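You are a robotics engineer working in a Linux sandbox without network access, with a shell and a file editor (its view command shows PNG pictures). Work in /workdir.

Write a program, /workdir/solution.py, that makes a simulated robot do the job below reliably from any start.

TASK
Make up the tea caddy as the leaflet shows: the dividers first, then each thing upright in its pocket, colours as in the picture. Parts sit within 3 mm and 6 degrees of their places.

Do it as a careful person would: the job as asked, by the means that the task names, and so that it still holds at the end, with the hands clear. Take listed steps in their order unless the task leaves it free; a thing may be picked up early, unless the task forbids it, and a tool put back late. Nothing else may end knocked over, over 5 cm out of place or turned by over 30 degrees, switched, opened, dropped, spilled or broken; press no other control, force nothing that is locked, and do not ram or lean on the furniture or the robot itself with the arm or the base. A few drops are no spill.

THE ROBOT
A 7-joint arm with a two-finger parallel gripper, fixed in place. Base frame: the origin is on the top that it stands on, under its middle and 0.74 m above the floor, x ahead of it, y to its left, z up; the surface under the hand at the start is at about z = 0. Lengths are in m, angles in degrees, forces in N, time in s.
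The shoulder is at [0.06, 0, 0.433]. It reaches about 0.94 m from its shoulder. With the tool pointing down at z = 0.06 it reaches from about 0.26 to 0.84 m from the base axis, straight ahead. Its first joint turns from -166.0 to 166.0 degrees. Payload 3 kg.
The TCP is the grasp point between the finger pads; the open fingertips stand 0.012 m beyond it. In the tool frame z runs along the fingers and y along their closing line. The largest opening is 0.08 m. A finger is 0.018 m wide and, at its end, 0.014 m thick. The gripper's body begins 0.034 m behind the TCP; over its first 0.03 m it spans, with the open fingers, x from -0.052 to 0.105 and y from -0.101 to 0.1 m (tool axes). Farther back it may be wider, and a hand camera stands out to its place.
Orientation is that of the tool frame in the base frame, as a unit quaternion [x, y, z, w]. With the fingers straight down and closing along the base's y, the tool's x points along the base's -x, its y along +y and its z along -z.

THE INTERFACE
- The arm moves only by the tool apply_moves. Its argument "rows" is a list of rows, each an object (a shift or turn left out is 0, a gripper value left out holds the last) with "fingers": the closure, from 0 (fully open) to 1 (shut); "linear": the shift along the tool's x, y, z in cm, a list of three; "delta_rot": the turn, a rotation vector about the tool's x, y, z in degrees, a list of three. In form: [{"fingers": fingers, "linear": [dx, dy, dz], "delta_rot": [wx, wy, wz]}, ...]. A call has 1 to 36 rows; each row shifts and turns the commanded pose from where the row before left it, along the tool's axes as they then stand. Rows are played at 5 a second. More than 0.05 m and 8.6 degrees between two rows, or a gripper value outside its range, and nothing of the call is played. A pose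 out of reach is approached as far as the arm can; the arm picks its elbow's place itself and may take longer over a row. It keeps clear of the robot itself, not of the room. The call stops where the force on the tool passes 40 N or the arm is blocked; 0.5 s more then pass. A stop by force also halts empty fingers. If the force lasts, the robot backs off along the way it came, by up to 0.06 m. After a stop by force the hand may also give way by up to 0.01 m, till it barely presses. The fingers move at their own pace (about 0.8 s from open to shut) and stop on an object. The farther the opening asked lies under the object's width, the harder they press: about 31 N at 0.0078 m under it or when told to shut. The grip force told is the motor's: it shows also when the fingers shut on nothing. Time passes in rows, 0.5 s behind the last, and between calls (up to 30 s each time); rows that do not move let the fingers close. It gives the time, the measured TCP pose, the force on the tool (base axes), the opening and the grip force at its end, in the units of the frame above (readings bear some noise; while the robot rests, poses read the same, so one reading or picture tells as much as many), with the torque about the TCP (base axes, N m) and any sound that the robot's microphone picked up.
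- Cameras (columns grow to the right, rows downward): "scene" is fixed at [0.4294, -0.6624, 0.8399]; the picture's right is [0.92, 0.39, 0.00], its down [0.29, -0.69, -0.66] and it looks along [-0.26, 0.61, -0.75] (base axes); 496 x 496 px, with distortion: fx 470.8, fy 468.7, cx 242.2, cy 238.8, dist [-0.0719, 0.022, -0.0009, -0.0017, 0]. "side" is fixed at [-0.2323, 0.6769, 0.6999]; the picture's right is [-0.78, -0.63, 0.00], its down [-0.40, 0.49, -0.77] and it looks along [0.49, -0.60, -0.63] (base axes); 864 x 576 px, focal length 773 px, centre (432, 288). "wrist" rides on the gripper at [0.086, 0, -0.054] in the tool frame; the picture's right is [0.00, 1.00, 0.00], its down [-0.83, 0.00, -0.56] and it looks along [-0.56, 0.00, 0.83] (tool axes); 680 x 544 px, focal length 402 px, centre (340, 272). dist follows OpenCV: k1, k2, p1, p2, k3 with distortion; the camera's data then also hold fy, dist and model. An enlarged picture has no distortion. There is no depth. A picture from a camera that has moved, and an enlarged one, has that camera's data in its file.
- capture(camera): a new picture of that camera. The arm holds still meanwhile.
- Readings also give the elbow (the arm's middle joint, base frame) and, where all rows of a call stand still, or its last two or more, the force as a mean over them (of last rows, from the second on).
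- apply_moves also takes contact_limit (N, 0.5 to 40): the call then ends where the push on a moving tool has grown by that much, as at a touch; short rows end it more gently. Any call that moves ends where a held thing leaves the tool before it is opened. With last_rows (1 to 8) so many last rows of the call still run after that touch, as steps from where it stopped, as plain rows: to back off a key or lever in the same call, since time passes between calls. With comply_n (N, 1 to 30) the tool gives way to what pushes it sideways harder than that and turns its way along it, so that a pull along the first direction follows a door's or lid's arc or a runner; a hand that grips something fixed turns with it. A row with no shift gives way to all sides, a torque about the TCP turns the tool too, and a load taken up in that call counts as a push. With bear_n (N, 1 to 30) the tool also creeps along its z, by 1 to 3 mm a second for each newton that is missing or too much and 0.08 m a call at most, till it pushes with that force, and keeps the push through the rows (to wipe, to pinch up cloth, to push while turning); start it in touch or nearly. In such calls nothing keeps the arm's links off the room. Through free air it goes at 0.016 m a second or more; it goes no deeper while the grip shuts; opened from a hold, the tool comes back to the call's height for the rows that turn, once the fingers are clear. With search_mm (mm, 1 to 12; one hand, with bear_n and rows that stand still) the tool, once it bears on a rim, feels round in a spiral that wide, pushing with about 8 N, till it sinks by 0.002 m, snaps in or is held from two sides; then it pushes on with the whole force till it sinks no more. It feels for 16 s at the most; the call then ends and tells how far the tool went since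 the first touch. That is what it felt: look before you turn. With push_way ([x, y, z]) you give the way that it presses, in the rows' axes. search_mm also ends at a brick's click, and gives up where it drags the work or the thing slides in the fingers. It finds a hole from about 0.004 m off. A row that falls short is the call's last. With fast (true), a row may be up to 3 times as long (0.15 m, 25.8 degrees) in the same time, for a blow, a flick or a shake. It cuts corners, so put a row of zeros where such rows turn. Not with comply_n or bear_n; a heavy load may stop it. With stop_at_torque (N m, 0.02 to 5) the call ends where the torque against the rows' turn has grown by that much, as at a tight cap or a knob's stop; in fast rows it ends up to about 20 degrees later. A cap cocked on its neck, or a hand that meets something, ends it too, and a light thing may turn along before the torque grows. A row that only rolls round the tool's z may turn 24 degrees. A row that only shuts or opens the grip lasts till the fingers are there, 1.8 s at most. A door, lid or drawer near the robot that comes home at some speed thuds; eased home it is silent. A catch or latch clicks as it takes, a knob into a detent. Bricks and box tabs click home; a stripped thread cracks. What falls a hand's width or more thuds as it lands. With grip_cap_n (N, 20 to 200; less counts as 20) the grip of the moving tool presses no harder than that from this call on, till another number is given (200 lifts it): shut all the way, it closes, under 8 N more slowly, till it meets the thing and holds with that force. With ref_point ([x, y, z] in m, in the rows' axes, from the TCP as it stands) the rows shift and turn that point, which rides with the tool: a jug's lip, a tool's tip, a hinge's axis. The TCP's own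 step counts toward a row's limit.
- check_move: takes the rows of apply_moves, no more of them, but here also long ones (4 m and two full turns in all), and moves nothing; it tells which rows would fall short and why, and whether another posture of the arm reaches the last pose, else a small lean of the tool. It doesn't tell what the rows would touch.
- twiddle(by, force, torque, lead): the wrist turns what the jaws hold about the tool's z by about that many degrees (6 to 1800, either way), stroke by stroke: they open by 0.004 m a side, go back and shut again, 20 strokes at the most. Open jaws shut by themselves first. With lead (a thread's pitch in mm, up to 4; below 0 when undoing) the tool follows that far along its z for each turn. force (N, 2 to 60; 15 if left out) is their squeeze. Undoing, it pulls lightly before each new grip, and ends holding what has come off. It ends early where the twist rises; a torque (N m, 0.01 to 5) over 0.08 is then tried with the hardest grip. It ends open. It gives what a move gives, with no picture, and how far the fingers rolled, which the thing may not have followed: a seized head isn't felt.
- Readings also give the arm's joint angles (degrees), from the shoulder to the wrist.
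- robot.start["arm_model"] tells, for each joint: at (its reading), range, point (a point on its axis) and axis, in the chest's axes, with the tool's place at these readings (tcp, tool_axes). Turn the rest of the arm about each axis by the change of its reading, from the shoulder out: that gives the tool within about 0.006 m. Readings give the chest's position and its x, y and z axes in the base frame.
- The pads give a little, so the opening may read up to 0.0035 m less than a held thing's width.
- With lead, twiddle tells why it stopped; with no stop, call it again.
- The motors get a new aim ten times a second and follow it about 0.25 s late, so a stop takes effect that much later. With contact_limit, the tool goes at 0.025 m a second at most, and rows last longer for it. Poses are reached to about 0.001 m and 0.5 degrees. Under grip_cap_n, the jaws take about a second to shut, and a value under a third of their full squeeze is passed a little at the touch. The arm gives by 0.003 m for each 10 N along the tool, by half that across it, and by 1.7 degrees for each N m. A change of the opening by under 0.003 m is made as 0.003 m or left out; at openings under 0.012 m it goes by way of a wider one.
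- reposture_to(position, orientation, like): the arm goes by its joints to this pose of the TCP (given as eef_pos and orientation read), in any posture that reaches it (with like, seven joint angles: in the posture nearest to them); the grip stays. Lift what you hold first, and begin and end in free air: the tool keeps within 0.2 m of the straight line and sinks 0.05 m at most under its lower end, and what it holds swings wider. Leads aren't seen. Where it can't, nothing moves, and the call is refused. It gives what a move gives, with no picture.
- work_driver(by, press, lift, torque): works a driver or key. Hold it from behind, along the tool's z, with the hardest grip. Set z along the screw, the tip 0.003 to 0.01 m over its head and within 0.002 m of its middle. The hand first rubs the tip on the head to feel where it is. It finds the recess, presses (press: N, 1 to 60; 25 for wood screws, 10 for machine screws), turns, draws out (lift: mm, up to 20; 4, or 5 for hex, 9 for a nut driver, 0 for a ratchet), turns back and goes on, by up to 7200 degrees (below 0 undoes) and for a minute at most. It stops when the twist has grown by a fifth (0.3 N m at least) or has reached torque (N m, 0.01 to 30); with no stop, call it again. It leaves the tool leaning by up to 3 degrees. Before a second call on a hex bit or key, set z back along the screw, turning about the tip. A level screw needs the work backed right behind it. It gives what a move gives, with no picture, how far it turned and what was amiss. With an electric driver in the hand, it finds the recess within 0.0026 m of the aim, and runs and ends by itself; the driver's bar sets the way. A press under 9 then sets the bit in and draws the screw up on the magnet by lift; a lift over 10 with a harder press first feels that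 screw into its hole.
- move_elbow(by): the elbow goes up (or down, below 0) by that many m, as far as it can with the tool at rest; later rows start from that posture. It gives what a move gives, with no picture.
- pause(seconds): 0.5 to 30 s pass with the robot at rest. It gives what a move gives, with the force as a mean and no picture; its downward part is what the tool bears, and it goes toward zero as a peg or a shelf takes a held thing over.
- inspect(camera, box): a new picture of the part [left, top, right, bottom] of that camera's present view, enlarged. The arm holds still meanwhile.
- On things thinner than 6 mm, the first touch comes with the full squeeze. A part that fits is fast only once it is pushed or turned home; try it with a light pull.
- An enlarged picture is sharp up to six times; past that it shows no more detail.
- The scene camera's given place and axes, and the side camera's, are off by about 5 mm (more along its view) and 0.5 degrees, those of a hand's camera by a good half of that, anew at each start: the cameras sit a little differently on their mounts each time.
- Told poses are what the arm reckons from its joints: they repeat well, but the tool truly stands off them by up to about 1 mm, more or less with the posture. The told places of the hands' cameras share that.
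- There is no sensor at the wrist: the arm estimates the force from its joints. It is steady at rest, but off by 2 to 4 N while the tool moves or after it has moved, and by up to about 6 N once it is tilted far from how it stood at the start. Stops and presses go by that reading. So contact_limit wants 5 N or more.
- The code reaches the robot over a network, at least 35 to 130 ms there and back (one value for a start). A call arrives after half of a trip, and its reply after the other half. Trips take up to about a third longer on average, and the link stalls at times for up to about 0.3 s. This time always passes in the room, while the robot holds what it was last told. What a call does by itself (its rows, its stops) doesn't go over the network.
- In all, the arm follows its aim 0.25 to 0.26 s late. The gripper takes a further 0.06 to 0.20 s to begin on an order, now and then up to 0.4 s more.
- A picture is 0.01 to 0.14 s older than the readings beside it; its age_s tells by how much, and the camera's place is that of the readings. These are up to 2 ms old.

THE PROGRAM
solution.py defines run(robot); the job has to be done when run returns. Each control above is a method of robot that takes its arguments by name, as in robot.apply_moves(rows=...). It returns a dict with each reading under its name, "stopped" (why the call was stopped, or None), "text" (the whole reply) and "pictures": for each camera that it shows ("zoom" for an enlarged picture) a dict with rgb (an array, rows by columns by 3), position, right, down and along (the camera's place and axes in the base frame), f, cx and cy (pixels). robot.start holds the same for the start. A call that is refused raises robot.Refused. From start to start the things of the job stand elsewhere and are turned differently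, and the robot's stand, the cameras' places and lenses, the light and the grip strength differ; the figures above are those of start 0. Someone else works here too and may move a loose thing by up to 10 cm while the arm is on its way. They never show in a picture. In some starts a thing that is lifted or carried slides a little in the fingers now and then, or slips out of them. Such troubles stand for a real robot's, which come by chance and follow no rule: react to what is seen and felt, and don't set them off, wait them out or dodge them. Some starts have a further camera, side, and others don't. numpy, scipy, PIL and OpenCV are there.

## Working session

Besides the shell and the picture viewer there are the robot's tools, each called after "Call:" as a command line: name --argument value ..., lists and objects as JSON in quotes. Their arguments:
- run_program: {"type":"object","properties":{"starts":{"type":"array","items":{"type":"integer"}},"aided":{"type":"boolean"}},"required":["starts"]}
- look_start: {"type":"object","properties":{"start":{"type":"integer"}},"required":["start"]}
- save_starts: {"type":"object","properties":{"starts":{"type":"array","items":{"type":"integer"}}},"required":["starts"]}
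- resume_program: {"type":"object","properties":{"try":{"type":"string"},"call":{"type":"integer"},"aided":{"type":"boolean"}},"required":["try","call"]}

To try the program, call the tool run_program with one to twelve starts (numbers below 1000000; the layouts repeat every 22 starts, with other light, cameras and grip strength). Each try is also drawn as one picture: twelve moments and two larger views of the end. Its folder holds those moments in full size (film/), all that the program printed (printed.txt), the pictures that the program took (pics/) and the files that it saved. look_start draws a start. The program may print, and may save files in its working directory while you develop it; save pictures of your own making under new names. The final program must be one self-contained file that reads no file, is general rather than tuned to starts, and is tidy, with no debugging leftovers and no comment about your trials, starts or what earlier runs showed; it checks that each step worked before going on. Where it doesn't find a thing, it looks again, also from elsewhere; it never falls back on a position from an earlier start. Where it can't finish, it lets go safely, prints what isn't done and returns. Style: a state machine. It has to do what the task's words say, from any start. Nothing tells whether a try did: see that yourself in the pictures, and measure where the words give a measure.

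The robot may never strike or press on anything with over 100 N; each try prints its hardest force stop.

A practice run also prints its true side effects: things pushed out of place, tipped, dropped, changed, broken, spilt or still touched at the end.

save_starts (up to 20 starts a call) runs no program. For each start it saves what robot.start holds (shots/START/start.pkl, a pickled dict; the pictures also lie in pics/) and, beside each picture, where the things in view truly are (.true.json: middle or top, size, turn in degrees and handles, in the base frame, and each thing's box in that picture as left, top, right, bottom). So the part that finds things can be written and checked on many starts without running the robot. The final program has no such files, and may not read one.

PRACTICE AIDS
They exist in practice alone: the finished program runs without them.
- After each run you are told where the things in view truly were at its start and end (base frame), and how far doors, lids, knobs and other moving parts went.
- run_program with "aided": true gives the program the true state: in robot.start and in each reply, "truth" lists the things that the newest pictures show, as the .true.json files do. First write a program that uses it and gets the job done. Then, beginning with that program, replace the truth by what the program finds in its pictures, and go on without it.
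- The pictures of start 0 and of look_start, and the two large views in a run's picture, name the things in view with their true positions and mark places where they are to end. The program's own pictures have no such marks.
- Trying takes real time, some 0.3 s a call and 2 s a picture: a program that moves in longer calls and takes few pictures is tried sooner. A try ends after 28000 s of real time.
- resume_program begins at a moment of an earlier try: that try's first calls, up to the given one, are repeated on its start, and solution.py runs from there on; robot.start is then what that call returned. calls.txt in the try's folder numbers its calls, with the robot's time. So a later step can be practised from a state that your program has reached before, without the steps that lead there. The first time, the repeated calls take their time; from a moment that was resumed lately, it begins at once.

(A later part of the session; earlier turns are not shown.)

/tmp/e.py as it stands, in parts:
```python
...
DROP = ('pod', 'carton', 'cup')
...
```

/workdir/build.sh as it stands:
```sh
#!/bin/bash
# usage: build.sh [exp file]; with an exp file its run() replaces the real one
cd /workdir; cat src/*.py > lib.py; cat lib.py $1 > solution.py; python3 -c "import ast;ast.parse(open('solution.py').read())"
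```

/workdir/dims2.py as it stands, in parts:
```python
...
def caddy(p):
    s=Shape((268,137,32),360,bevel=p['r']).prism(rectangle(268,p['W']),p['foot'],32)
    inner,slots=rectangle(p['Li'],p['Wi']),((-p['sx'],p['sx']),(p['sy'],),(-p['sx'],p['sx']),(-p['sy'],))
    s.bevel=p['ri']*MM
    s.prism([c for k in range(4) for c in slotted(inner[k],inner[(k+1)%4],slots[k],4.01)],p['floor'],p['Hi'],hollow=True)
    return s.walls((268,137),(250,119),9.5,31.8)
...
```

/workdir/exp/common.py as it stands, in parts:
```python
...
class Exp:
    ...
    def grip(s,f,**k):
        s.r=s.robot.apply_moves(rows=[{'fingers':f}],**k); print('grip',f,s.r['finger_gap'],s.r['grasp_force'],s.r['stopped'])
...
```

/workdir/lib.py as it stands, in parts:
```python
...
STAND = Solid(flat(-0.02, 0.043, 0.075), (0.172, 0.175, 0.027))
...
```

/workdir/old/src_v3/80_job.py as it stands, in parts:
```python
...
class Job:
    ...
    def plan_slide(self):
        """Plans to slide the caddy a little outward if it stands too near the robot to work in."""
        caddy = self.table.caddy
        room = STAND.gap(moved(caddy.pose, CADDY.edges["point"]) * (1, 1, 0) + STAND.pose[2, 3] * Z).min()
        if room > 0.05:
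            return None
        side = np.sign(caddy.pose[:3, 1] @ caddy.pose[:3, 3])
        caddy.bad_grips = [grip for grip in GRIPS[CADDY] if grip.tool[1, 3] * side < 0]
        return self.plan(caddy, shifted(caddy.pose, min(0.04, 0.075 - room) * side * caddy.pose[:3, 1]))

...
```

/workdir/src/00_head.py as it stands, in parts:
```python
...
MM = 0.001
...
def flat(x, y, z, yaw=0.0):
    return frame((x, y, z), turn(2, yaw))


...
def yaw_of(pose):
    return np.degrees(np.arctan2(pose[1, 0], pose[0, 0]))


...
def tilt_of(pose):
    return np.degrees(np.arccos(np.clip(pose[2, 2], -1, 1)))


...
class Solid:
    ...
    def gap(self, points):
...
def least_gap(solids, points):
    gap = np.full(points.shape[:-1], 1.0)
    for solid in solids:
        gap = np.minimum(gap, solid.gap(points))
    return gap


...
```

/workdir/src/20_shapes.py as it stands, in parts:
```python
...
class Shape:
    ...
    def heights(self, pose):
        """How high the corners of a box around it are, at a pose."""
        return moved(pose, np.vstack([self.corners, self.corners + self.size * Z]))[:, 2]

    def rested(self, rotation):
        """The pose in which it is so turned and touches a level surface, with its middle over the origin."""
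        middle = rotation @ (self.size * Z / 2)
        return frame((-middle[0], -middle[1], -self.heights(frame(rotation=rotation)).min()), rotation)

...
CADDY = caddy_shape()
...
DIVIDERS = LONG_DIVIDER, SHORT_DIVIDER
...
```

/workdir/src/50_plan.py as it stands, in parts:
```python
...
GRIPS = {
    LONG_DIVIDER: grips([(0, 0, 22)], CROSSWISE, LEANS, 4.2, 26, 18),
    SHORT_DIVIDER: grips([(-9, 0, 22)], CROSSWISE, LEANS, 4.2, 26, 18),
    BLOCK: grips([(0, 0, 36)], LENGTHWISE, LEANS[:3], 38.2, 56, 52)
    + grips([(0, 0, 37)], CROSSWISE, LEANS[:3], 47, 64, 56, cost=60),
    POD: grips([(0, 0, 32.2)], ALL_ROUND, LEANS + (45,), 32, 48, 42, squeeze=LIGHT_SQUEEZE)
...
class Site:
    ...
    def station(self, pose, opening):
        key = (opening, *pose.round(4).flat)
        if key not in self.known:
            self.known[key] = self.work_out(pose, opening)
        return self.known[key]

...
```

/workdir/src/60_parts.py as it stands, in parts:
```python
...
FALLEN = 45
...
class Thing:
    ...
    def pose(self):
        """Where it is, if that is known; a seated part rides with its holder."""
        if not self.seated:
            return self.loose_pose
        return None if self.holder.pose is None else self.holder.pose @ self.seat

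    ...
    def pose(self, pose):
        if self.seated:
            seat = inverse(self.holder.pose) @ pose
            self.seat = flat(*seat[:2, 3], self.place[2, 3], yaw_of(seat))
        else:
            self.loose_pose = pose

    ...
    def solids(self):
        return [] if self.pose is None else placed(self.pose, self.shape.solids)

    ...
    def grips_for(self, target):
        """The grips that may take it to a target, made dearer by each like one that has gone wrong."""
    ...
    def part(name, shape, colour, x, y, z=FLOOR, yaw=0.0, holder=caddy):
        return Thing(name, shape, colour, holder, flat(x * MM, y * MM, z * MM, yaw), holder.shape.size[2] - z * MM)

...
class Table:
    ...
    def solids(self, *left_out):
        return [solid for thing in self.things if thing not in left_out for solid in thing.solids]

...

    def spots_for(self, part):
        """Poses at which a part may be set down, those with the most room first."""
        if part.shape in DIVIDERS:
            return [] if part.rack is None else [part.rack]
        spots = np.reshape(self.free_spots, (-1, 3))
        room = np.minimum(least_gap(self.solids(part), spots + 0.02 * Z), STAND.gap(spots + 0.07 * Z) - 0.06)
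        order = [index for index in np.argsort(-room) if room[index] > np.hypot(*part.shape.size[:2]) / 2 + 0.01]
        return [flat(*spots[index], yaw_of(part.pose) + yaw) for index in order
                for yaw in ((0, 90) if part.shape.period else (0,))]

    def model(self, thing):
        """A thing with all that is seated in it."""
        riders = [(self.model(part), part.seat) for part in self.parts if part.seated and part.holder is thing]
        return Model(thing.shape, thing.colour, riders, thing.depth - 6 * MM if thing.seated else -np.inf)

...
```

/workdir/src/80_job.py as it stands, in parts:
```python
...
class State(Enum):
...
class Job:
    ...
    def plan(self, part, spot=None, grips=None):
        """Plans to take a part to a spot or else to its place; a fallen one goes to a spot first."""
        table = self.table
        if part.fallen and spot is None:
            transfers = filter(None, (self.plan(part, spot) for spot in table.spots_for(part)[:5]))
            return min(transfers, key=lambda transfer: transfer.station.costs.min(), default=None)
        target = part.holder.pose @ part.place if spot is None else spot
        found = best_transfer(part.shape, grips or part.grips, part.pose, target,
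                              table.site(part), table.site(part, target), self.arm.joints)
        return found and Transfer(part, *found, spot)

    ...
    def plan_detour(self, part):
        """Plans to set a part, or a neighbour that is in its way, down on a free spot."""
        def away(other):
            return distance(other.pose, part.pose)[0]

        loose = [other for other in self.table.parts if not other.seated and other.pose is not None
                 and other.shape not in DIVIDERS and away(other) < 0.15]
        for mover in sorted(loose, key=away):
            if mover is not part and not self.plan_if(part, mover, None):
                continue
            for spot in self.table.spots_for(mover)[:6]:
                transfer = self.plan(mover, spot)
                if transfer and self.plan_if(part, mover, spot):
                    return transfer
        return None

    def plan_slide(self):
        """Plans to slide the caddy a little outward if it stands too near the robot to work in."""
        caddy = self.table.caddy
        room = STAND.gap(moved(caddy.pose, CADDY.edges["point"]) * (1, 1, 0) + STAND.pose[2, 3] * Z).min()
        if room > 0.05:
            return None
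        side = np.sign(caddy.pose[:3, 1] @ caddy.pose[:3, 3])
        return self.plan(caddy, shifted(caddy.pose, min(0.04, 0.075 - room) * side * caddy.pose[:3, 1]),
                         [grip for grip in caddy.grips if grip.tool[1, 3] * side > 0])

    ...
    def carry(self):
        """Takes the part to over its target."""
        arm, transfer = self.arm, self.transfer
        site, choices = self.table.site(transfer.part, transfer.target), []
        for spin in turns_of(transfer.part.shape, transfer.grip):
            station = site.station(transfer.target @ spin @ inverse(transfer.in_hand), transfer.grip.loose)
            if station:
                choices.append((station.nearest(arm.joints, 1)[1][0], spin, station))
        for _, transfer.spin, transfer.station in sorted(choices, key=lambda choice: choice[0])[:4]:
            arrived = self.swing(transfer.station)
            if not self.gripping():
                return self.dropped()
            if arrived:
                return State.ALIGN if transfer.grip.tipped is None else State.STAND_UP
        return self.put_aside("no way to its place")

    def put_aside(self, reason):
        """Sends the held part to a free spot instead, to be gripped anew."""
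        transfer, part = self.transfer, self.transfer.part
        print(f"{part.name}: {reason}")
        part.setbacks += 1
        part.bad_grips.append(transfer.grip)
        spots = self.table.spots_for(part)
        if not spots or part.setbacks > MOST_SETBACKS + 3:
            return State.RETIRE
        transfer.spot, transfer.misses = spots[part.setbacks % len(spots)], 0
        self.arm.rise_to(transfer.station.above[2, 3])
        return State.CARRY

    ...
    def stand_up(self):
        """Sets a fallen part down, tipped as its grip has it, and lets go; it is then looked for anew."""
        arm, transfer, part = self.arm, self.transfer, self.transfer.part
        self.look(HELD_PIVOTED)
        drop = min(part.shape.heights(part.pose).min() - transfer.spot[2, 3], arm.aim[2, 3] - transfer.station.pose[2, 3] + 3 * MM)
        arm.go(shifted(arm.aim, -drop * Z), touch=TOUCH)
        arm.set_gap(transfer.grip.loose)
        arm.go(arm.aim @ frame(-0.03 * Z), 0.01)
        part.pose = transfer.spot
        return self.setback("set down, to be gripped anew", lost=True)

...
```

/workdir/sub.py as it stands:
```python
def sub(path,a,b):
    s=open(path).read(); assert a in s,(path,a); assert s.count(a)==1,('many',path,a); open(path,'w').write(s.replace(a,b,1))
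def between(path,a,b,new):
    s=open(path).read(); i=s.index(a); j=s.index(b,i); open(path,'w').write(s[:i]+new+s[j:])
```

```bash
cd /workdir && python3 - <<'EOF'
from sub import sub, between
p='src/60_parts.py'
between(p, "    def spots_for(self, part):", "    def model(self", '''    def spots_for(self, part, lying=False):
        """Poses at which a part may be set down, upright or as it lies; those with the most room come first."""
        if part.shape in DIVIDERS:
            return [] if part.rack is None else [part.rack]
        spots = np.reshape(self.free_spots, (-1, 3))
        room = np.minimum(least_gap(self.solids(part), spots + 0.02 * Z), STAND.gap(spots + 0.07 * Z) - 0.06)
        order = [index for index in np.argsort(-room) if room[index] > np.hypot(*part.shape.size[:2]) / 2 + 0.01]
        if lying:
            stance, yaws = part.shape.rested(part.pose[:3, :3]), range(0, 360, 60)
        else:
            stance, yaws = flat(0, 0, 0, yaw_of(part.pose)), (0, 90) if part.shape.period and not part.fallen else (0,)
        return [flat(*spots[index], yaw) @ stance for index in order for yaw in yaws]

''')
p='src/80_job.py'
sub(p, "for spot in table.spots_for(part)[:5]))", "for spot in table.spots_for(part)[:8]))")
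sub(p, "grips or part.grips, part.pose", "grips or part.grips_for(target), part.pose")
sub(p, "for spot in self.table.spots_for(mover)[:6]:", "for spot in self.table.spots_for(mover, mover.fallen)[:18 if mover.fallen else 6]:")
sub(p, "[grip for grip in caddy.grips if", "[grip for grip in GRIPS[CADDY] if")
sub(p, "return State.ALIGN if transfer.grip.tipped is None else State.STAND_UP", "return State.STAND_UP if transfer.grip.endings else State.ALIGN")
sub(p, "        spots = self.table.spots_for(part)\n", "        spots = self.table.spots_for(part, lying=tilt_of(transfer.target) > FALLEN)\n")
sub(p, """        drop = min(part.shape.heights(part.pose).min() - transfer.spot[2, 3], arm.aim[2, 3] - transfer.station.pose[2, 3] + 3 * MM)
""", """        clearance = part.shape.heights(part.pose).min() - part.shape.heights(transfer.spot).min()
        drop = min(clearance, arm.aim[2, 3] - transfer.station.pose[2, 3] + 3 * MM)
""")
EOF
cat exp/trace.py exp/drop.py >/tmp/e.py; ./build.sh /tmp/e.py && cat sd.sh >/dev/null
cat > sd.sh <<'EOF'
#!/bin/bash
# drop-test summary
for d in "$@"; do echo == $d; grep -E "^(DROP|FOUND|FINAL|END|Trace|Not|  File|[A-Za-z]*Error)|^[a-z ]+: |   plan.*spot" $d/printed.txt | grep -v "divider mid\|block mid" | sed -E 's/ +/ /g; s/: it slipped out of the fingers/ slipped/; s/ mid \[[^]]*\]//; s/grip \[[^]]*\] //; s/FOUND //' | grep -v " slipped$\|set down" | cut -c1-110; done
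EOF
```

```text
(no output)
```

Call:
run_program --starts '[12,3,17]' --aided true

```text
start 12: the program ran to its end; ended at 1631 s after 1094 calls; force stops 0; side effects: tea pod gold on the floor; picture: runs/031_start12/film.png
truly, at the start (base frame, m): tea caddy middle [0.303, 0.165, 0.016], turned -90.0 degrees; long divider middle [0.39, 0.455, 0.015], turned -90.0 degrees; sugar pot lid middle [0.31, 0.385, 0.018], turned -90.0 degrees; short divider middle [0.34, 0.52, 0.015], turned -90.0 degrees; short divider middle [0.29, 0.52, 0.015], turned -90.0 degrees; purple coffee pod middle [0.29, -0.265, 0.02], turned -64.0 degrees; gold coffee pod middle [0.123, -0.258, 0.016], turned -150.0 degrees; teal coffee pod middle [0.213, -0.192, 0.02], turned -2.0 degrees; sugar pot middle [0.21, 0.385, 0.024], turned -90.0 degrees; pod block middle [0.21, 0.517, 0.021], turned -90.0 degrees; tea cup middle [0.273, -0.07, 0.035], turned -90.0 degrees; tea cup middle [0.273, -0.16, 0.035], turned -90.0 degrees; mint tea carton middle [0.207, -0.269, 0.036], turned -81.0 degrees; breakfast tea carton middle [0.381, -0.191, 0.036], turned -160.0 degrees; camomile tea carton middle [0.37, -0.059, 0.036], turned -90.0 degrees; jasmine tea carton middle [0.37, -0.123, 0.036], turned -90.0 degrees
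truly, at the end (base frame, m): tea caddy middle [0.303, 0.165, 0.016], turned -90.0 degrees; long divider middle [0.311, 0.165, 0.021], turned -90.0 degrees; sugar pot lid middle [0.278, 0.166, 0.057], turned -90.0 degrees; short divider middle [0.303, 0.108, 0.021], turned 0.0 degrees; short divider middle [0.304, 0.224, 0.021], turned 0.0 degrees; teal coffee pod middle [0.339, 0.129, 0.044], turned 116.0 degrees; sugar pot middle [0.277, 0.165, 0.03], turned -90.0 degrees; pod block middle [0.339, 0.165, 0.027], turned -90.0 degrees; tea cup middle [0.277, 0.259, 0.041], turned 116.0 degrees; tea cup middle [0.276, 0.072, 0.041], turned -98.0 degrees; mint tea carton middle [0.338, 0.09, 0.042], turned -90.0 degrees; breakfast tea carton middle [0.338, 0.275, 0.042], turned -90.0 degrees; camomile tea carton middle [0.387, -0.192, 0.024], turned -1.0 degrees; jasmine tea carton middle [0.338, 0.058, 0.042], turned -90.0 degrees; tea caddy leaflet middle [0.543, 0.151, 0.133], turned -90.0 degrees; tea things tray middle [0.278, -0.154, 0.006], turned -91.0 degrees
                                                                                                                                                                                                                                                                                                                                                                                                                                                                           
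                                                                                                                                                                                                                                                                                                                                                                                                                                                                                                                                                                                                                                                                                                                                                                                                                                                                                                                                                                                                                                                                                                                                                                                                                                                                                                                                                                                                                                                                                                                                                                                                                                                                                                                                                                                                                                                                                                                                                                                                                                                                               

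END calls 1094 pics 329 t=1631 cpu=214

start 3: the program ran to its end; ended at 1527 s after 984 calls; force stops 0; side effects: none; picture: runs/031_start3/film.png
truly, at the start (base frame, m): tea caddy middle [0.319, 0.0, 0.016], turned 89.0 degrees; long divider middle [0.39, 0.305, 0.015], turned -90.0 degrees; sugar pot lid middle [0.31, 0.235, 0.018], turned -90.0 degrees; short divider middle [0.34, 0.37, 0.015], turned -90.0 degrees; short divider middle [0.29, 0.37, 0.015], turned -90.0 degrees; purple coffee pod middle [0.202, -0.383, 0.02], turned -84.0 degrees; gold coffee pod middle [0.113, -0.329, 0.016], turned 32.0 degrees; teal coffee pod middle [0.262, -0.403, 0.02], turned -166.0 degrees; sugar pot middle [0.21, 0.235, 0.024], turned -90.0 degrees; pod block middle [0.21, 0.367, 0.021], turned -90.0 degrees; tea cup middle [0.284, -0.197, 0.035], turned -169.0 degrees; tea cup middle [0.273, -0.31, 0.035], turned -90.0 degrees; mint tea carton middle [0.37, -0.401, 0.036], turned -90.0 degrees; breakfast tea carton middle [0.37, -0.337, 0.036], turned -90.0 degrees; camomile tea carton middle [0.37, -0.209, 0.036], turned -90.0 degrees; jasmine tea carton middle [0.37, -0.273, 0.036], turned -90.0 degrees
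truly, at the end (base frame, m): tea caddy middle [0.319, 0.0, 0.016], turned 89.0 degrees; long divider middle [0.312, 0.0, 0.021], turned -91.0 degrees; sugar pot lid middle [0.347, -0.001, 0.057], turned -91.0 degrees; short divider middle [0.318, -0.058, 0.021], turned 179.0 degrees; short divider middle [0.32, 0.057, 0.021], turned 179.0 degrees; purple coffee pod middle [0.284, 0.001, 0.044], turned -71.0 degrees; gold coffee pod middle [0.284, -0.035, 0.044], turned 59.0 degrees; teal coffee pod middle [0.252, -0.42, 0.02], turned 121.0 degrees; sugar pot middle [0.347, -0.001, 0.03], turned -91.0 degrees; pod block middle [0.285, 0.001, 0.027], turned -91.0 degrees; tea cup middle [0.344, -0.093, 0.041], turned -16.0 degrees; tea cup middle [0.226, -0.375, 0.031], turned 151.0 degrees; mint tea carton middle [0.286, 0.076, 0.042], turned -91.0 degrees; breakfast tea carton middle [0.283, -0.108, 0.042], turned -91.0 degrees; camomile tea carton middle [0.114, -0.328, 0.016], turned -91.0 degrees; jasmine tea carton middle [0.375, -0.274, 0.02], turned 59.0 degrees
                                                                                                                                                                                                                                                                                                                                                                                                                                                                            
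                                                                                                                                                                                                                                                                                                                                                                                                                                                                                                                                                                                                                                                                                                                                                                                                                                                                                                                                                                                                                                                                                                                                                                                                                                                                                                                                                                                                                                                                                                                                                                                                                                                                                                                                                                                                                                                                                                                                                                                                                                                                               

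END calls 984 pics 297 t=1527 cpu=201

start 17: the program ran to its end; ended at 1410 s after 967 calls; force stops 0; side effects: none; picture: runs/031_start17/film.png
truly, at the start (base frame, m): tea caddy middle [0.272, -0.053, 0.016], turned -79.0 degrees; long divider middle [0.39, 0.255, 0.015], turned -90.0 degrees; sugar pot lid middle [0.31, 0.185, 0.018], turned -90.0 degrees; short divider middle [0.34, 0.32, 0.015], turned -90.0 degrees; short divider middle [0.29, 0.32, 0.015], turned -90.0 degrees; purple coffee pod middle [0.306, -0.468, 0.02], turned -78.0 degrees; gold coffee pod middle [0.384, -0.468, 0.02], turned 168.0 degrees; teal coffee pod middle [0.114, -0.471, 0.016], turned 157.0 degrees; sugar pot middle [0.21, 0.185, 0.024], turned -90.0 degrees; pod block middle [0.21, 0.317, 0.021], turned -90.0 degrees; tea cup middle [0.269, -0.258, 0.035], turned 24.0 degrees; tea cup middle [0.273, -0.36, 0.035], turned -90.0 degrees; mint tea carton middle [0.12, -0.392, 0.032], turned 137.0 degrees; breakfast tea carton middle [0.364, -0.406, 0.036], turned 114.0 degrees; camomile tea carton middle [0.37, -0.259, 0.036], turned -90.0 degrees; jasmine tea carton middle [0.37, -0.323, 0.036], turned -90.0 degrees
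truly, at the end (base frame, m): tea caddy middle [0.311, -0.046, 0.016], turned -79.0 degrees; long divider middle [0.318, -0.045, 0.021], turned -79.0 degrees; sugar pot lid middle [0.285, -0.051, 0.057], turned -79.0 degrees; short divider middle [0.3, 0.011, 0.021], turned 11.0 degrees; short divider middle [0.322, -0.104, 0.021], turned 11.0 degrees; purple coffee pod middle [0.344, -0.04, 0.044], turned -9.0 degrees; gold coffee pod middle [0.338, -0.005, 0.044], turned 42.0 degrees; teal coffee pod middle [0.351, -0.075, 0.044], turned -124.0 degrees; sugar pot middle [0.284, -0.052, 0.03], turned -79.0 degrees; pod block middle [0.345, -0.04, 0.027], turned -79.0 degrees; tea cup middle [0.266, 0.039, 0.041], turned 154.0 degrees; tea cup middle [0.301, -0.143, 0.041], turned 71.0 degrees; mint tea carton middle [0.359, -0.116, 0.042], turned -79.0 degrees; breakfast tea carton middle [0.324, 0.067, 0.042], turned -80.0 degrees; camomile tea carton middle [0.331, 0.035, 0.042], turned 101.0 degrees; jasmine tea carton middle [0.365, -0.147, 0.042], turned -79.0 degrees
                                                                                                                                                                                                                                                                                                                                                                                                                                                                            
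                                                                                                                                                                                                                                                                                                                                                                                                                                                                                                                                                                                                                                                                                                                                                                                                                                                                                                                                                                                                                                                                                                                                                                                                                                                                                                                                                                                                                                                                                                                                                                                                                                                                                                                                                                                                                                                                                                                                                                                                                                                                               

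END calls 967 pics 303 t=1410 cpu=175
```

```bash
cd /workdir && ./sd.sh runs/031_start12 runs/031_start3 | head -150
```

```text
== runs/031_start12
DROP purple pod axis 0 angle 50
purple pod tilt 86 facing 1.53 truth ([0.26, -0.257, 0.02], 87)
DROP gold pod axis 0 angle 34
gold pod None truth ([0.101, -1.284, -0.724], 87)
gold pod tilt 1 facing 0.13 truth ([0.101, -1.284, -0.724], 87)
gold pod None truth ([0.101, -1.284, -0.724], 87)
gold pod None truth ([0.101, -1.284, -0.724], 87)
DROP teal pod axis 1 angle 30
teal pod tilt 1 facing 4.65 truth ([0.213, -0.169, 0.02], 0)
DROP red carton axis 1 angle 36
red carton tilt 90 facing 3.05 truth ([0.38, -0.201, 0.02], 90)
DROP yellow carton axis 1 angle 42
yellow carton tilt 91 facing 1.58 truth ([0.37, -0.065, 0.02], 90)
DROP blue carton axis 0 angle 30
blue carton tilt 0 facing 0.42 truth ([0.379, -0.125, 0.036], 0)
blue carton tilt 0 facing 0.83 truth ([0.379, -0.125, 0.036], 0)
DROP green carton axis 1 angle 45
green carton tilt 91 facing 2.16 truth ([0.206, -0.278, 0.025], 79)
 plan red carton yaw 180 lean 90 cost 114 spot
red carton tilt 84 facing 2.50 truth ([0.382, -0.193, 0.024], 84)
 plan red carton yaw 180 lean 66 cost 110 spot
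red carton tilt 0 facing 1.37 truth ([0.387, -0.192, 0.036], 0)
 plan yellow carton yaw 102 lean -0 cost 166 spot
yellow carton tilt 89 facing 2.34 truth ([0.389, -0.192, 0.02], 90)
 plan yellow carton yaw 180 lean -48 cost 280 spot
yellow carton: the fingers did not close on it
yellow carton tilt 93 facing 2.35 truth ([0.387, -0.192, 0.02], 90)
 plan yellow carton yaw 360 lean -48 cost 304 spot
yellow carton: the fingers did not close on it
yellow carton tilt 92 facing 2.36 truth ([0.384, -0.192, 0.02], 90)
 plan yellow carton yaw 270 lean -0 cost 27 spot
yellow carton tilt 92 facing 2.43 truth ([0.387, -0.192, 0.024], 90)
 plan green carton yaw 181 lean 65 cost 418 spot
 plan green carton yaw 360 lean 84 cost 358 spot
green carton tilt 1 facing 1.04 truth ([0.2, 0.517, 0.036], 0)
DROP left cup axis 1 angle 47
left cup tilt 1 facing 0.00 truth ([0.231, -0.089, 0.035], 0)
DROP right cup axis 1 angle 35
right cup tilt 89 facing 1.29 truth ([0.211, -0.254, 0.031], 88)
 plan right cup yaw 180 lean 84 cost 233 spot
right cup tilt 0 facing 0.00 truth ([0.2, 0.51, 0.035], 0)
 plan purple pod yaw 180 lean 86 cost 313 spot
Not in place: purple pod, gold pod, yellow carton
FINAL BAD purple pod 433.8 mm 0 deg tilt 87; gold pod 1688.1 mm 0 deg tilt 87; yellow carton 437.0 mm 89 deg t
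END calls 1094 pics 329 t=1631 cpu=214
== runs/031_start3
DROP purple pod axis 1 angle 31
purple pod tilt 0 facing 3.23 truth ([0.191, -0.367, 0.02], 0)
DROP gold pod axis 1 angle 34
gold pod tilt 1 facing 2.88 truth ([0.112, -0.506, 0.016], 0)
DROP teal pod axis 0 angle 40
teal pod tilt 90 facing 1.43 truth ([0.239, -0.416, 0.02], 87)
DROP red carton axis 0 angle 30
red carton tilt 90 facing 3.59 truth ([0.313, -0.37, 0.028], 90)
DROP yellow carton axis 1 angle 34
yellow carton tilt 89 facing 1.65 truth ([0.369, -0.223, 0.02], 90)
DROP blue carton axis 1 angle 41
blue carton None truth ([0.37, -0.282, 0.037], 62)
blue carton None truth ([0.37, -0.282, 0.037], 62)
DROP green carton axis 1 angle 31
green carton tilt 89 facing 2.19 truth ([0.363, -0.395, 0.02], 90)
 plan red carton yaw 0 lean -0 cost 119 spot
red carton tilt 90 facing 2.68 truth ([0.113, -0.328, 0.024], 90)
 plan red carton yaw 270 lean -48 cost 122 spot
red carton tilt 1 facing 1.61 truth ([0.096, -0.505, 0.032], 0)
 plan yellow carton yaw 258 lean 0 cost 160 spot
yellow carton: the hand was stopped over it
 plan yellow carton yaw 180 lean -77 cost 167 spot
yellow carton tilt 89 facing 2.57 truth ([0.114, -0.328, 0.016], 90)
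 plan yellow carton yaw 360 lean 78 cost 300 spot
yellow carton: the fingers were stopped beside it
 plan yellow carton yaw 360 lean 72 cost 633 spot
yellow carton: the fingers were stopped beside it
 plan yellow carton yaw 360 lean 72 cost 1033 spot
yellow carton: the fingers were stopped beside it
 plan yellow carton yaw 360 lean 72 cost 1439 spot
yellow carton: the fingers were stopped beside it
 plan yellow carton yaw 360 lean 72 cost 1834 spot
yellow carton: the fingers were stopped beside it
 plan green carton yaw 180 lean -89 cost 112 spot
green carton: not where it was
green carton tilt 89 facing 2.12 truth ([0.303, -0.383, 0.02], 90)
 plan green carton yaw 0 lean 89 cost 180 spot
green carton tilt 90 facing 2.31 truth ([0.209, 0.368, 0.02], 90)
 plan green carton yaw 180 lean 78 cost 183 spot
green carton tilt 0 facing 1.25 truth ([0.203, 0.373, 0.036], 0)
DROP left cup axis 1 angle 25
left cup tilt 89 facing 1.69 truth ([0.358, -0.2, 0.032], 88)
 plan left cup yaw 180 lean 78 cost 139 spot
left cup tilt 1 facing 0.00 truth ([0.222, 0.365, 0.035], 0)
DROP right cup axis 1 angle 28
right cup tilt 89 facing 1.44 truth ([0.226, -0.375, 0.031], 88)
Not in place: teal pod, yellow carton, blue carton, right cup
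FINAL BAD teal pod 457.9 mm 0 deg tilt 87; yellow carton 304.3 mm 0 deg tilt 90; blue carton 394.1 mm 30 deg t
END calls 984 pics 297 t=1527 cpu=201
```

```bash
cd /workdir && grep -v "^ *$" runs/031_start12/printed.txt | tail -42 | cut -c1-190; echo ------; grep -n -B8 "yellow carton: the fingers did not" runs/031_start12/printed.txt | cut -c1-190 | head -12; grep -n -B6 "yellow carton: the fingers were stopped" runs/031_start3/printed.txt | cut -c1-190 | head -15
```

```text
CARRY right cup #1025 t=1519 cpu=194 
   #1026 reposture_to REFUSED it found no way there; nothing moved [ -60.2   24.3  -14.5  144.8 -139.4  -16.6   36.1] -> [   8.81    5.36   27.    145.99 -135.21   21.86  -10.87]
STAND_UP right cup #1029 t=1527 cpu=195 
   p311 held sup [0.89 0.88] gap 55.3 d [-0.76 -0.22  0.1  -0.13 -0.28 -0.12] err [-0.76  1.92 -0.09] yaw 0.00 tilt 21.62/21
right cup: set down, to be gripped anew
CHOOSE right cup #1035 t=1536 cpu=195 
FIND  #1035 t=1536 cpu=195 
FOUND right cup mid [199.89 512.9   35.64] tilt 0 facing 0.00 truth ([0.2, 0.51, 0.035], 0)
CHOOSE  #1049 t=1556 cpu=199 
   plan purple pod grip [-7.98 -0.02 16.55] yaw 180 lean 86 cost 313 spot
APPROACH purple pod #1049 t=1556 cpu=204 
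   p316 purple pod sup [0.07 0.7 ] len 102 moved [ 4.32 -2.96 -0.6   9.48] err [-0.89  0.5  -1.16] yaw 0.00 tilt 87.37/87
CHOOSE purple pod #1054 t=1571 cpu=204 
   plan right cup grip [ 0.  0. 65.] yaw 150 lean -0 cost 220 
APPROACH right cup #1054 t=1571 cpu=209 
   p317 right cup sup [0.7 0.7] len 417 moved [ 0.13 -1.11 -0.41 -0.  ] err [0.06 2.02 0.23] yaw 0.00 tilt 0.11/0
   p318 right cup sup [0.68 0.68] len 393 moved [-0.1  -0.01 -0.62 -0.  ] err [-0.06  2.02 -0.39] yaw 0.00 tilt 0.14/0
GRASP right cup #1061 t=1586 cpu=210 
   p320 held sup [0.68 0.69] gap 55.9 d [-0.22 -0.28 -0.32 -0.07  0.1   0.26] err [ 0.47  1.5  -0.11] yaw 0.00 tilt 0.20/0
   p321 held sup [0.62 0.63] gap 55.9 d [-0.23 -0.19 -0.32 -0.18  0.11  0.26] err [ 0.48  1.12 -0.59] yaw 0.00 tilt 0.22/0
CARRY right cup #1067 t=1592 cpu=210 
ALIGN right cup #1071 t=1599 cpu=210 
   p322 held sup [0.66 0.67] gap 55.9 d [-0.1  -0.18 -0.39 -0.15  0.1   0.26] err [ 0.    1.7  -0.31] yaw 0.00 tilt 0.19/0
   p322 caddy sup [0.59 0.59] len 1900 moved [-0.28 -0.26 -0.23  0.02] err [-0.27  1.98 -0.29] yaw -0.11 tilt 0.22/0
   p323 held sup [0.59 0.61] gap 55.9 d [-0.06 -0.25 -0.41 -0.14  0.11  0.26] err [-0.01  2.04 -0.41] yaw 0.00 tilt 0.15/0
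   p323 caddy sup [0.62 0.62] len 974 moved [ 0.34  0.18  0.09 -0.  ] err [ 0.02  2.15 -0.2 ] yaw -0.11 tilt 0.16/0
INSERT right cup #1075 t=1604 cpu=211 
   #1080 apply_moves stopped: stopped in row 11: touch z=0.0745 F=[0.2, 0.8, 1.3] gap=0.0559
   inserted [ 0.1  -0.23  0.48  0.01 -0.24 -0.21] F [0.2, 0.8, 1.3]
RELEASE right cup #1080 t=1610 cpu=211 
   p326 right cup sup [0.64 0.64] len 388 moved [-0.13 -0.99  0.2   0.  ] err [-0.47  1.6  -0.26] yaw 0.00 tilt 0.28/0
   p326 caddy sup [0.57 0.57] len 2009 moved [-0.34 -0.36 -0.2  -0.02] err [-0.28  1.8  -0.4 ] yaw -0.14 tilt 0.21/0
   seat [0.28 0.18 0.   0.   0.   0.  ]
CHOOSE right cup #1083 t=1613 cpu=212 
INSPECT  #1083 t=1613 cpu=213 
   p327 caddy sup [0.6 0.6] len 3557 moved [ 1.2   0.19  0.21 -0.01] err [ 0.89  1.97 -0.19] yaw -0.14 tilt 0.18/0
   p328 caddy sup [0.51 0.51] len 3661 moved [-0.31  0.09  0.02  0.03] err [ 0.6   2.1  -0.17] yaw -0.11 tilt 0.15/0
   p329 caddy sup [0.58 0.58] len 3602 moved [ 0.52  0.56  0.27 -0.06] err [1.08 2.65 0.1 ] yaw -0.17 tilt 0.06/0
RETIRE  #1094 t=1631 cpu=214 
Not in place: purple pod, gold pod, yellow carton
FINAL BAD purple pod 433.8 mm 0 deg tilt 87; gold pod 1688.1 mm 0 deg tilt 87; yellow carton 437.0 mm 89 deg tilt 90 worst 1688.1
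END calls 1094 pics 329 t=1631 cpu=214
------
322-FIND  #694 t=998 cpu=111 
323-FOUND yellow carton mid [ 389.32 -192.59   17.08] tilt 89 facing 2.34 truth ([0.389, -0.192, 0.02], 90)
324-CHOOSE  #706 t=1016 cpu=113 
325-   plan yellow carton grip [ 4.46 -0.   45.61] yaw 180 lean -48 cost 280 spot
326-APPROACH yellow carton #706 t=1016 cpu=114 
327-   p217 yellow carton sup [0.93 0.95] len 224 moved [-0.17  1.78  0.77 -0.13] err [ 0.08  1.21 -1.63] yaw -11.95 tilt 87.95/90
328-   p218 yellow carton sup [0.95 0.96] len 224 moved [-0.21  0.23  0.72 -0.  ] err [-0.13  1.42 -1.31] yaw -12.63 tilt 88.67/90
329-GRASP yellow carton #713 t=1031 cpu=115 
330:yellow carton: the fingers did not close on it
--
332-FIND  #717 t=1042 cpu=115 
333-FOUND yellow carton mid [ 387.67 -192.11   17.99] tilt 93 facing 2.35 truth ([0.387, -0.192, 0.02], 90)
321-   plan yellow carton grip [ 5.87  0.   42.85] yaw 360 lean 78 cost 300 spot
322-APPROACH yellow carton #632 t=986 cpu=135 
323-   p194 yellow carton sup [0.84 0.85] len 303 moved [ 0.66  2.02  1.36 -0.06] err [ 1.13  0.73 -1.59] yaw 7.55 tilt 89.76/90
324-   p195 yellow carton sup [0.88 0.88] len 303 moved [ 0.07 -0.1   0.24 -0.04] err [ 1.18  0.63 -1.27] yaw -0.92 tilt 89.61/90
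325-GRASP yellow carton #639 t=1000 cpu=135 
326-   #640 apply_moves stopped: stopped in row 9: touch z=0.0259 F=[2.1, 1.0, 1.8] gap=0.0630
327:yellow carton: the fingers were stopped beside it
--
329-   plan yellow carton grip [ 5.71  0.   43.45] yaw 360 lean 72 cost 633 spot
330-APPROACH yellow carton #642 t=1005 cpu=137 
331-   p196 yellow carton sup [0.87 0.87] len 303 moved [-0.14  0.47 -0.27  0.09] err [ 1.09  1.1  -1.7 ] yaw 44.65 tilt 89.90/90
332-   p197 yellow carton sup [0.9 0.9] len 303 moved [ 0.26 -0.08  0.56 -0.01] err [ 1.34  1.02 -1.09] yaw 24.48 tilt 89.82/90
333-GRASP yellow carton #648 t=1014 cpu=138 
334-   #649 apply_moves stopped: stopped in row 9: touch z=0.0263 F=[2.7, 0.6, 3.1] gap=0.0630
335:yellow carton: the fingers were stopped beside it
```

```bash
cd /workdir && cp -r src old/src_v7 && ./build.sh exp/trace.py
```

```text
(no output)
```

Call:
run_program --starts '[122,123,124,125,126,127,128,129,130,131,132,138]' --aided true

```text
start 122: the program ran to its end; ended at 664 s after 493 calls; force stops 0; side effects: none; picture: runs/032_start122/film.png
truly, at the start (base frame, m): tea caddy middle [0.303, 0.165, 0.016], turned -90.0 degrees; long divider middle [0.39, 0.455, 0.015], turned -90.0 degrees; sugar pot lid middle [0.31, 0.385, 0.018], turned -90.0 degrees; short divider middle [0.34, 0.52, 0.015], turned -90.0 degrees; short divider middle [0.29, 0.52, 0.015], turned -90.0 degrees; purple coffee pod middle [0.29, -0.265, 0.02], turned -64.0 degrees; gold coffee pod middle [0.123, -0.258, 0.016], turned -150.0 degrees; teal coffee pod middle [0.213, -0.192, 0.02], turned -2.0 degrees; sugar pot middle [0.21, 0.385, 0.024], turned -90.0 degrees; pod block middle [0.21, 0.517, 0.021], turned -90.0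 degrees; tea cup middle [0.273, -0.07, 0.035], turned -90.0 degrees; tea cup middle [0.273, -0.16, 0.035], turned -90.0 degrees; mint tea carton middle [0.207, -0.269, 0.036], turned -81.0 degrees; breakfast tea carton middle [0.381, -0.191, 0.036], turned -160.0 degrees; camomile tea carton middle [0.37, -0.059, 0.036], turned -90.0 degrees; jasmine tea carton middle [0.37, -0.123, 0.036], turned -90.0 degrees
truly, at the end (base frame, m): tea caddy middle [0.303, 0.165, 0.016], turned -90.0 degrees; long divider middle [0.311, 0.165, 0.021], turned -90.0 degrees; sugar pot lid middle [0.276, 0.165, 0.057], turned -91.0 degrees; short divider middle [0.304, 0.107, 0.021], turned 0.0 degrees; short divider middle [0.304, 0.224, 0.021], turned 0.0 degrees; purple coffee pod middle [0.338, 0.165, 0.044], turned -19.0 degrees; gold coffee pod middle [0.339, 0.2, 0.044], turned -90.0 degrees; teal coffee pod middle [0.339, 0.129, 0.044], turned 102.0 degrees; sugar pot middle [0.276, 0.166, 0.03], turned -91.0 degrees; pod block middle [0.338, 0.165, 0.027], turned -90.0 degrees; tea cup middle [0.277, 0.258, 0.041], turned 45.0 degrees; tea cup middle [0.276, 0.073, 0.041], turned -30.0 degrees; mint tea carton middle [0.338, 0.089, 0.042], turned 90.0 degrees; breakfast tea carton middle [0.339, 0.274, 0.042], turned -90.0 degrees; camomile tea carton middle [0.339, 0.242, 0.042], turned -90.0 degrees; jasmine tea carton middle [0.337, 0.056, 0.042], turned -90.0 degrees
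                                                                                                                                                                                                                                                                                                                                                                                                                                                                              
                                                                                                                                                                                                                                                                                                                                                                                                                                                                                                                                                                                                                                                                                                                                                                                                                                                                                                                                                                                                                                                                                                                                                                                                                                                                                                                                                                                                                                                                                                                                                                                                                                                                                                                                                                                                                                                                                                                                                                                                                 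                                                              

END calls 493 pics 176 t=664 cpu=77

start 123: the program ran to its end; ended at 642 s after 478 calls; force stops 0; side effects: none; picture: runs/032_start123/film.png
truly, at the start (base frame, m): tea caddy middle [0.319, 0.156, 0.016], turned -86.0 degrees; long divider middle [0.39, 0.455, 0.015], turned -90.0 degrees; sugar pot lid middle [0.31, 0.385, 0.018], turned -90.0 degrees; short divider middle [0.34, 0.52, 0.015], turned -90.0 degrees; short divider middle [0.29, 0.52, 0.015], turned -90.0 degrees; purple coffee pod middle [0.278, -0.226, 0.02], turned -149.0 degrees; gold coffee pod middle [0.19, -0.255, 0.02], turned -90.0 degrees; teal coffee pod middle [0.19, -0.205, 0.02], turned -90.0 degrees; sugar pot middle [0.21, 0.385, 0.024], turned -90.0 degrees; pod block middle [0.21, 0.517, 0.021], turned -90.0 degrees; tea cup middle [0.244, -0.051, 0.035], turned 44.0 degrees; tea cup middle [0.273, -0.16, 0.035], turned -90.0 degrees; mint tea carton middle [0.355, -0.206, 0.036], turned -98.0 degrees; breakfast tea carton middle [0.116, -0.262, 0.032], turned -70.0 degrees; camomile tea carton middle [0.37, -0.059, 0.036], turned -90.0 degrees; jasmine tea carton middle [0.37, -0.123, 0.036], turned -90.0 degrees
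truly, at the end (base frame, m): tea caddy middle [0.319, 0.156, 0.016], turned -86.0 degrees; long divider middle [0.326, 0.156, 0.021], turned -86.0 degrees; sugar pot lid middle [0.29, 0.155, 0.057], turned -86.0 degrees; short divider middle [0.323, 0.098, 0.021], turned 4.0 degrees; short divider middle [0.315, 0.214, 0.021], turned 4.0 degrees; purple coffee pod middle [0.354, 0.159, 0.044], turned -55.0 degrees; gold coffee pod middle [0.352, 0.194, 0.044], turned 123.0 degrees; teal coffee pod middle [0.356, 0.124, 0.044], turned 4.0 degrees; sugar pot middle [0.291, 0.155, 0.03], turned 94.0 degrees; pod block middle [0.353, 0.159, 0.027], turned -86.0 degrees; tea cup middle [0.284, 0.246, 0.041], turned -147.0 degrees; tea cup middle [0.298, 0.061, 0.041], turned -115.0 degrees; mint tea carton middle [0.359, 0.081, 0.042], turned -86.0 degrees; breakfast tea carton middle [0.346, 0.266, 0.042], turned -86.0 degrees; camomile tea carton middle [0.348, 0.234, 0.042], turned -86.0 degrees; jasmine tea carton middle [0.361, 0.049, 0.042], turned -86.0 degrees
                                                                                                                                                                                                                                                                                                                                                                                                                                                                              
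                                                                                                                                                                                                                                                                                                                                                                                                                                                                                                                                                                                                                                                                                                                                                                                                                                                                                                                                                                                                                                                                                                                                                                                                                                                                                                                                                                                                                                                                                                                                                                                                                                                                                                                                                                                                                                                                                                                                                                                                                                                                               

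END calls 478 pics 166 t=642 cpu=81

start 124: the program ran to its end; ended at 627 s after 466 calls; force stops 0; side effects: none; picture: runs/032_start124/film.png
truly, at the start (base frame, m): tea caddy middle [0.28, -0.073, 0.016], turned -130.0 degrees; long divider middle [0.598, 0.046, 0.015], turned -135.0 degrees; sugar pot lid middle [0.492, 0.035, 0.019], turned -123.0 degrees; short divider middle [0.608, 0.127, 0.015], turned -135.0 degrees; short divider middle [0.573, 0.163, 0.015], turned -135.0 degrees; purple coffee pod middle [-0.043, -0.208, 0.016], turned -131.0 degrees; gold coffee pod middle [0.035, -0.389, 0.02], turned 70.0 degrees; teal coffee pod middle [-0.002, -0.272, 0.02], turned 158.0 degrees; sugar pot middle [0.421, 0.124, 0.024], turned -135.0 degrees; pod block middle [0.514, 0.217, 0.021], turned -135.0 degrees; tea cup middle [0.144, -0.243, 0.035], turned -135.0 degrees; tea cup middle [0.093, -0.327, 0.035], turned -60.0 degrees; mint tea carton middle [0.074, -0.442, 0.036], turned -162.0 degrees; breakfast tea carton middle [0.129, -0.394, 0.036], turned -135.0 degrees; camomile tea carton middle [0.22, -0.303, 0.036], turned -135.0 degrees; jasmine tea carton middle [0.175, -0.349, 0.036], turned -135.0 degrees
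truly, at the end (base frame, m): tea caddy middle [0.311, -0.099, 0.016], turned -129.0 degrees; long divider middle [0.317, -0.104, 0.021], turned -129.0 degrees; sugar pot lid middle [0.29, -0.081, 0.057], turned -130.0 degrees; short divider middle [0.274, -0.143, 0.021], turned -39.0 degrees; short divider middle [0.347, -0.054, 0.021], turned -39.0 degrees; purple coffee pod middle [0.338, -0.121, 0.044], turned 40.0 degrees; gold coffee pod middle [0.361, -0.094, 0.044], turned 121.0 degrees; teal coffee pod middle [0.316, -0.149, 0.044], turned -149.0 degrees; sugar pot middle [0.29, -0.081, 0.03], turned 50.0 degrees; pod block middle [0.338, -0.121, 0.027], turned -129.0 degrees; tea cup middle [0.349, -0.011, 0.041], turned -54.0 degrees; tea cup middle [0.231, -0.153, 0.041], turned 125.0 degrees; mint tea carton middle [0.29, -0.18, 0.042], turned -130.0 degrees; breakfast tea carton middle [0.406, -0.037, 0.042], turned -129.0 degrees; camomile tea carton middle [0.386, -0.062, 0.042], turned -129.0 degrees; jasmine tea carton middle [0.268, -0.206, 0.042], turned -129.0 degrees
                                                                                                                                                                                                                                                                                                                                                                                                                                                                              
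                                                                                                                                                                                                                                                                                                                                                                                                                                                                                                                                                                                                                                                                                                                                                                                                                                                                                                                                                                                                                                                                                                                                                                                                                                                                                                                                                                                                                                                                                                                                                                                                                                                                                                                                                                                                                                                                                                                                                                                                                                                                               

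END calls 466 pics 165 t=627 cpu=76

start 125: the program ran to its end; ended at 725 s after 542 calls; force stops 0; side effects: none; picture: runs/032_start125/film.png
truly, at the start (base frame, m): tea caddy middle [0.295, -0.005, 0.016], turned -86.0 degrees; long divider middle [0.39, 0.305, 0.015], turned -90.0 degrees; sugar pot lid middle [0.31, 0.235, 0.018], turned -90.0 degrees; short divider middle [0.34, 0.37, 0.015], turned -90.0 degrees; short divider middle [0.29, 0.37, 0.015], turned -90.0 degrees; purple coffee pod middle [0.242, -0.396, 0.02], turned -119.0 degrees; gold coffee pod middle [0.112, -0.412, 0.016], turned -76.0 degrees; teal coffee pod middle [0.113, -0.321, 0.016], turned -176.0 degrees; sugar pot middle [0.21, 0.235, 0.024], turned -90.0 degrees; pod block middle [0.21, 0.367, 0.021], turned -90.0 degrees; tea cup middle [0.24, -0.221, 0.035], turned 96.0 degrees; tea cup middle [0.273, -0.31, 0.035], turned -90.0 degrees; mint tea carton middle [0.37, -0.401, 0.036], turned -90.0 degrees; breakfast tea carton middle [0.37, -0.337, 0.036], turned -90.0 degrees; camomile tea carton middle [0.37, -0.209, 0.036], turned -90.0 degrees; jasmine tea carton middle [0.37, -0.273, 0.036], turned -90.0 degrees
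truly, at the end (base frame, m): tea caddy middle [0.295, -0.008, 0.016], turned -86.0 degrees; long divider middle [0.303, -0.007, 0.021], turned -86.0 degrees; sugar pot lid middle [0.269, -0.01, 0.057], turned 94.0 degrees; short divider middle [0.291, 0.051, 0.021], turned 4.0 degrees; short divider middle [0.3, -0.065, 0.021], turned 4.0 degrees; purple coffee pod middle [0.33, -0.005, 0.044], turned -130.0 degrees; gold coffee pod middle [0.329, 0.031, 0.044], turned -141.0 degrees; teal coffee pod middle [0.333, -0.039, 0.044], turned -52.0 degrees; sugar pot middle [0.269, -0.01, 0.03], turned -86.0 degrees; pod block middle [0.33, -0.004, 0.027], turned -86.0 degrees; tea cup middle [0.261, 0.083, 0.041], turned 161.0 degrees; tea cup middle [0.274, -0.103, 0.041], turned -146.0 degrees; mint tea carton middle [0.335, -0.082, 0.042], turned -86.0 degrees; breakfast tea carton middle [0.322, 0.104, 0.042], turned -86.0 degrees; camomile tea carton middle [0.325, 0.073, 0.042], turned -86.0 degrees; jasmine tea carton middle [0.338, -0.113, 0.042], turned -86.0 degrees
                                                                                                                                                                                                                                                                                                                                                                                                                                                                              
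                                                                                                                                                                                                                                                                                                                                                                                                                                                                                                                                                                                                                                                                                                                                                                                                                                                                                                                                                                                                                                                                                                                                                                                                                                                                                                                                                                                                                                                                                                                                                                                                                                                                                                                                                                                                                                                                                                                                                                                                                                                                               

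END calls 542 pics 193 t=724 cpu=90

start 126: the program ran to its end; ended at 738 s after 519 calls; force stops 0; side effects: none; picture: runs/032_start126/film.png
truly, at the start (base frame, m): tea caddy middle [0.281, -0.055, 0.016], turned -83.0 degrees; long divider middle [0.39, 0.255, 0.015], turned -90.0 degrees; sugar pot lid middle [0.31, 0.185, 0.018], turned -90.0 degrees; short divider middle [0.34, 0.32, 0.015], turned -90.0 degrees; short divider middle [0.29, 0.32, 0.015], turned -90.0 degrees; purple coffee pod middle [0.19, -0.355, 0.02], turned -90.0 degrees; gold coffee pod middle [0.112, -0.355, 0.016], turned 178.0 degrees; teal coffee pod middle [0.334, -0.456, 0.02], turned 117.0 degrees; sugar pot middle [0.21, 0.185, 0.024], turned -90.0 degrees; pod block middle [0.21, 0.317, 0.021], turned -90.0 degrees; tea cup middle [0.273, -0.27, 0.035], turned -90.0 degrees; tea cup middle [0.262, -0.36, 0.035], turned -27.0 degrees; mint tea carton middle [0.265, -0.452, 0.036], turned 178.0 degrees; breakfast tea carton middle [0.37, -0.387, 0.036], turned -90.0 degrees; camomile tea carton middle [0.37, -0.259, 0.036], turned -90.0 degrees; jasmine tea carton middle [0.37, -0.323, 0.036], turned -90.0 degrees
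truly, at the end (base frame, m): tea caddy middle [0.281, -0.055, 0.016], turned -83.0 degrees; long divider middle [0.288, -0.054, 0.021], turned -83.0 degrees; sugar pot lid middle [0.254, -0.058, 0.057], turned -83.0 degrees; short divider middle [0.273, 0.003, 0.021], turned 7.0 degrees; short divider middle [0.289, -0.113, 0.021], turned 7.0 degrees; purple coffee pod middle [0.316, -0.05, 0.044], turned -23.0 degrees; gold coffee pod middle [0.311, -0.015, 0.044], turned 126.0 degrees; teal coffee pod middle [0.321, -0.084, 0.044], turned 34.0 degrees; sugar pot middle [0.254, -0.058, 0.03], turned -83.0 degrees; pod block middle [0.316, -0.05, 0.027], turned -83.0 degrees; tea cup middle [0.242, 0.034, 0.041], turned 82.0 degrees; tea cup middle [0.266, -0.15, 0.041], turned 85.0 degrees; mint tea carton middle [0.325, -0.127, 0.042], turned -83.0 degrees; breakfast tea carton middle [0.302, 0.058, 0.042], turned -83.0 degrees; camomile tea carton middle [0.306, 0.027, 0.042], turned 97.0 degrees; jasmine tea carton middle [0.33, -0.159, 0.042], turned -82.0 degrees
                                                                                                                                                                                                                                                                                                                                                                                                                                                                              
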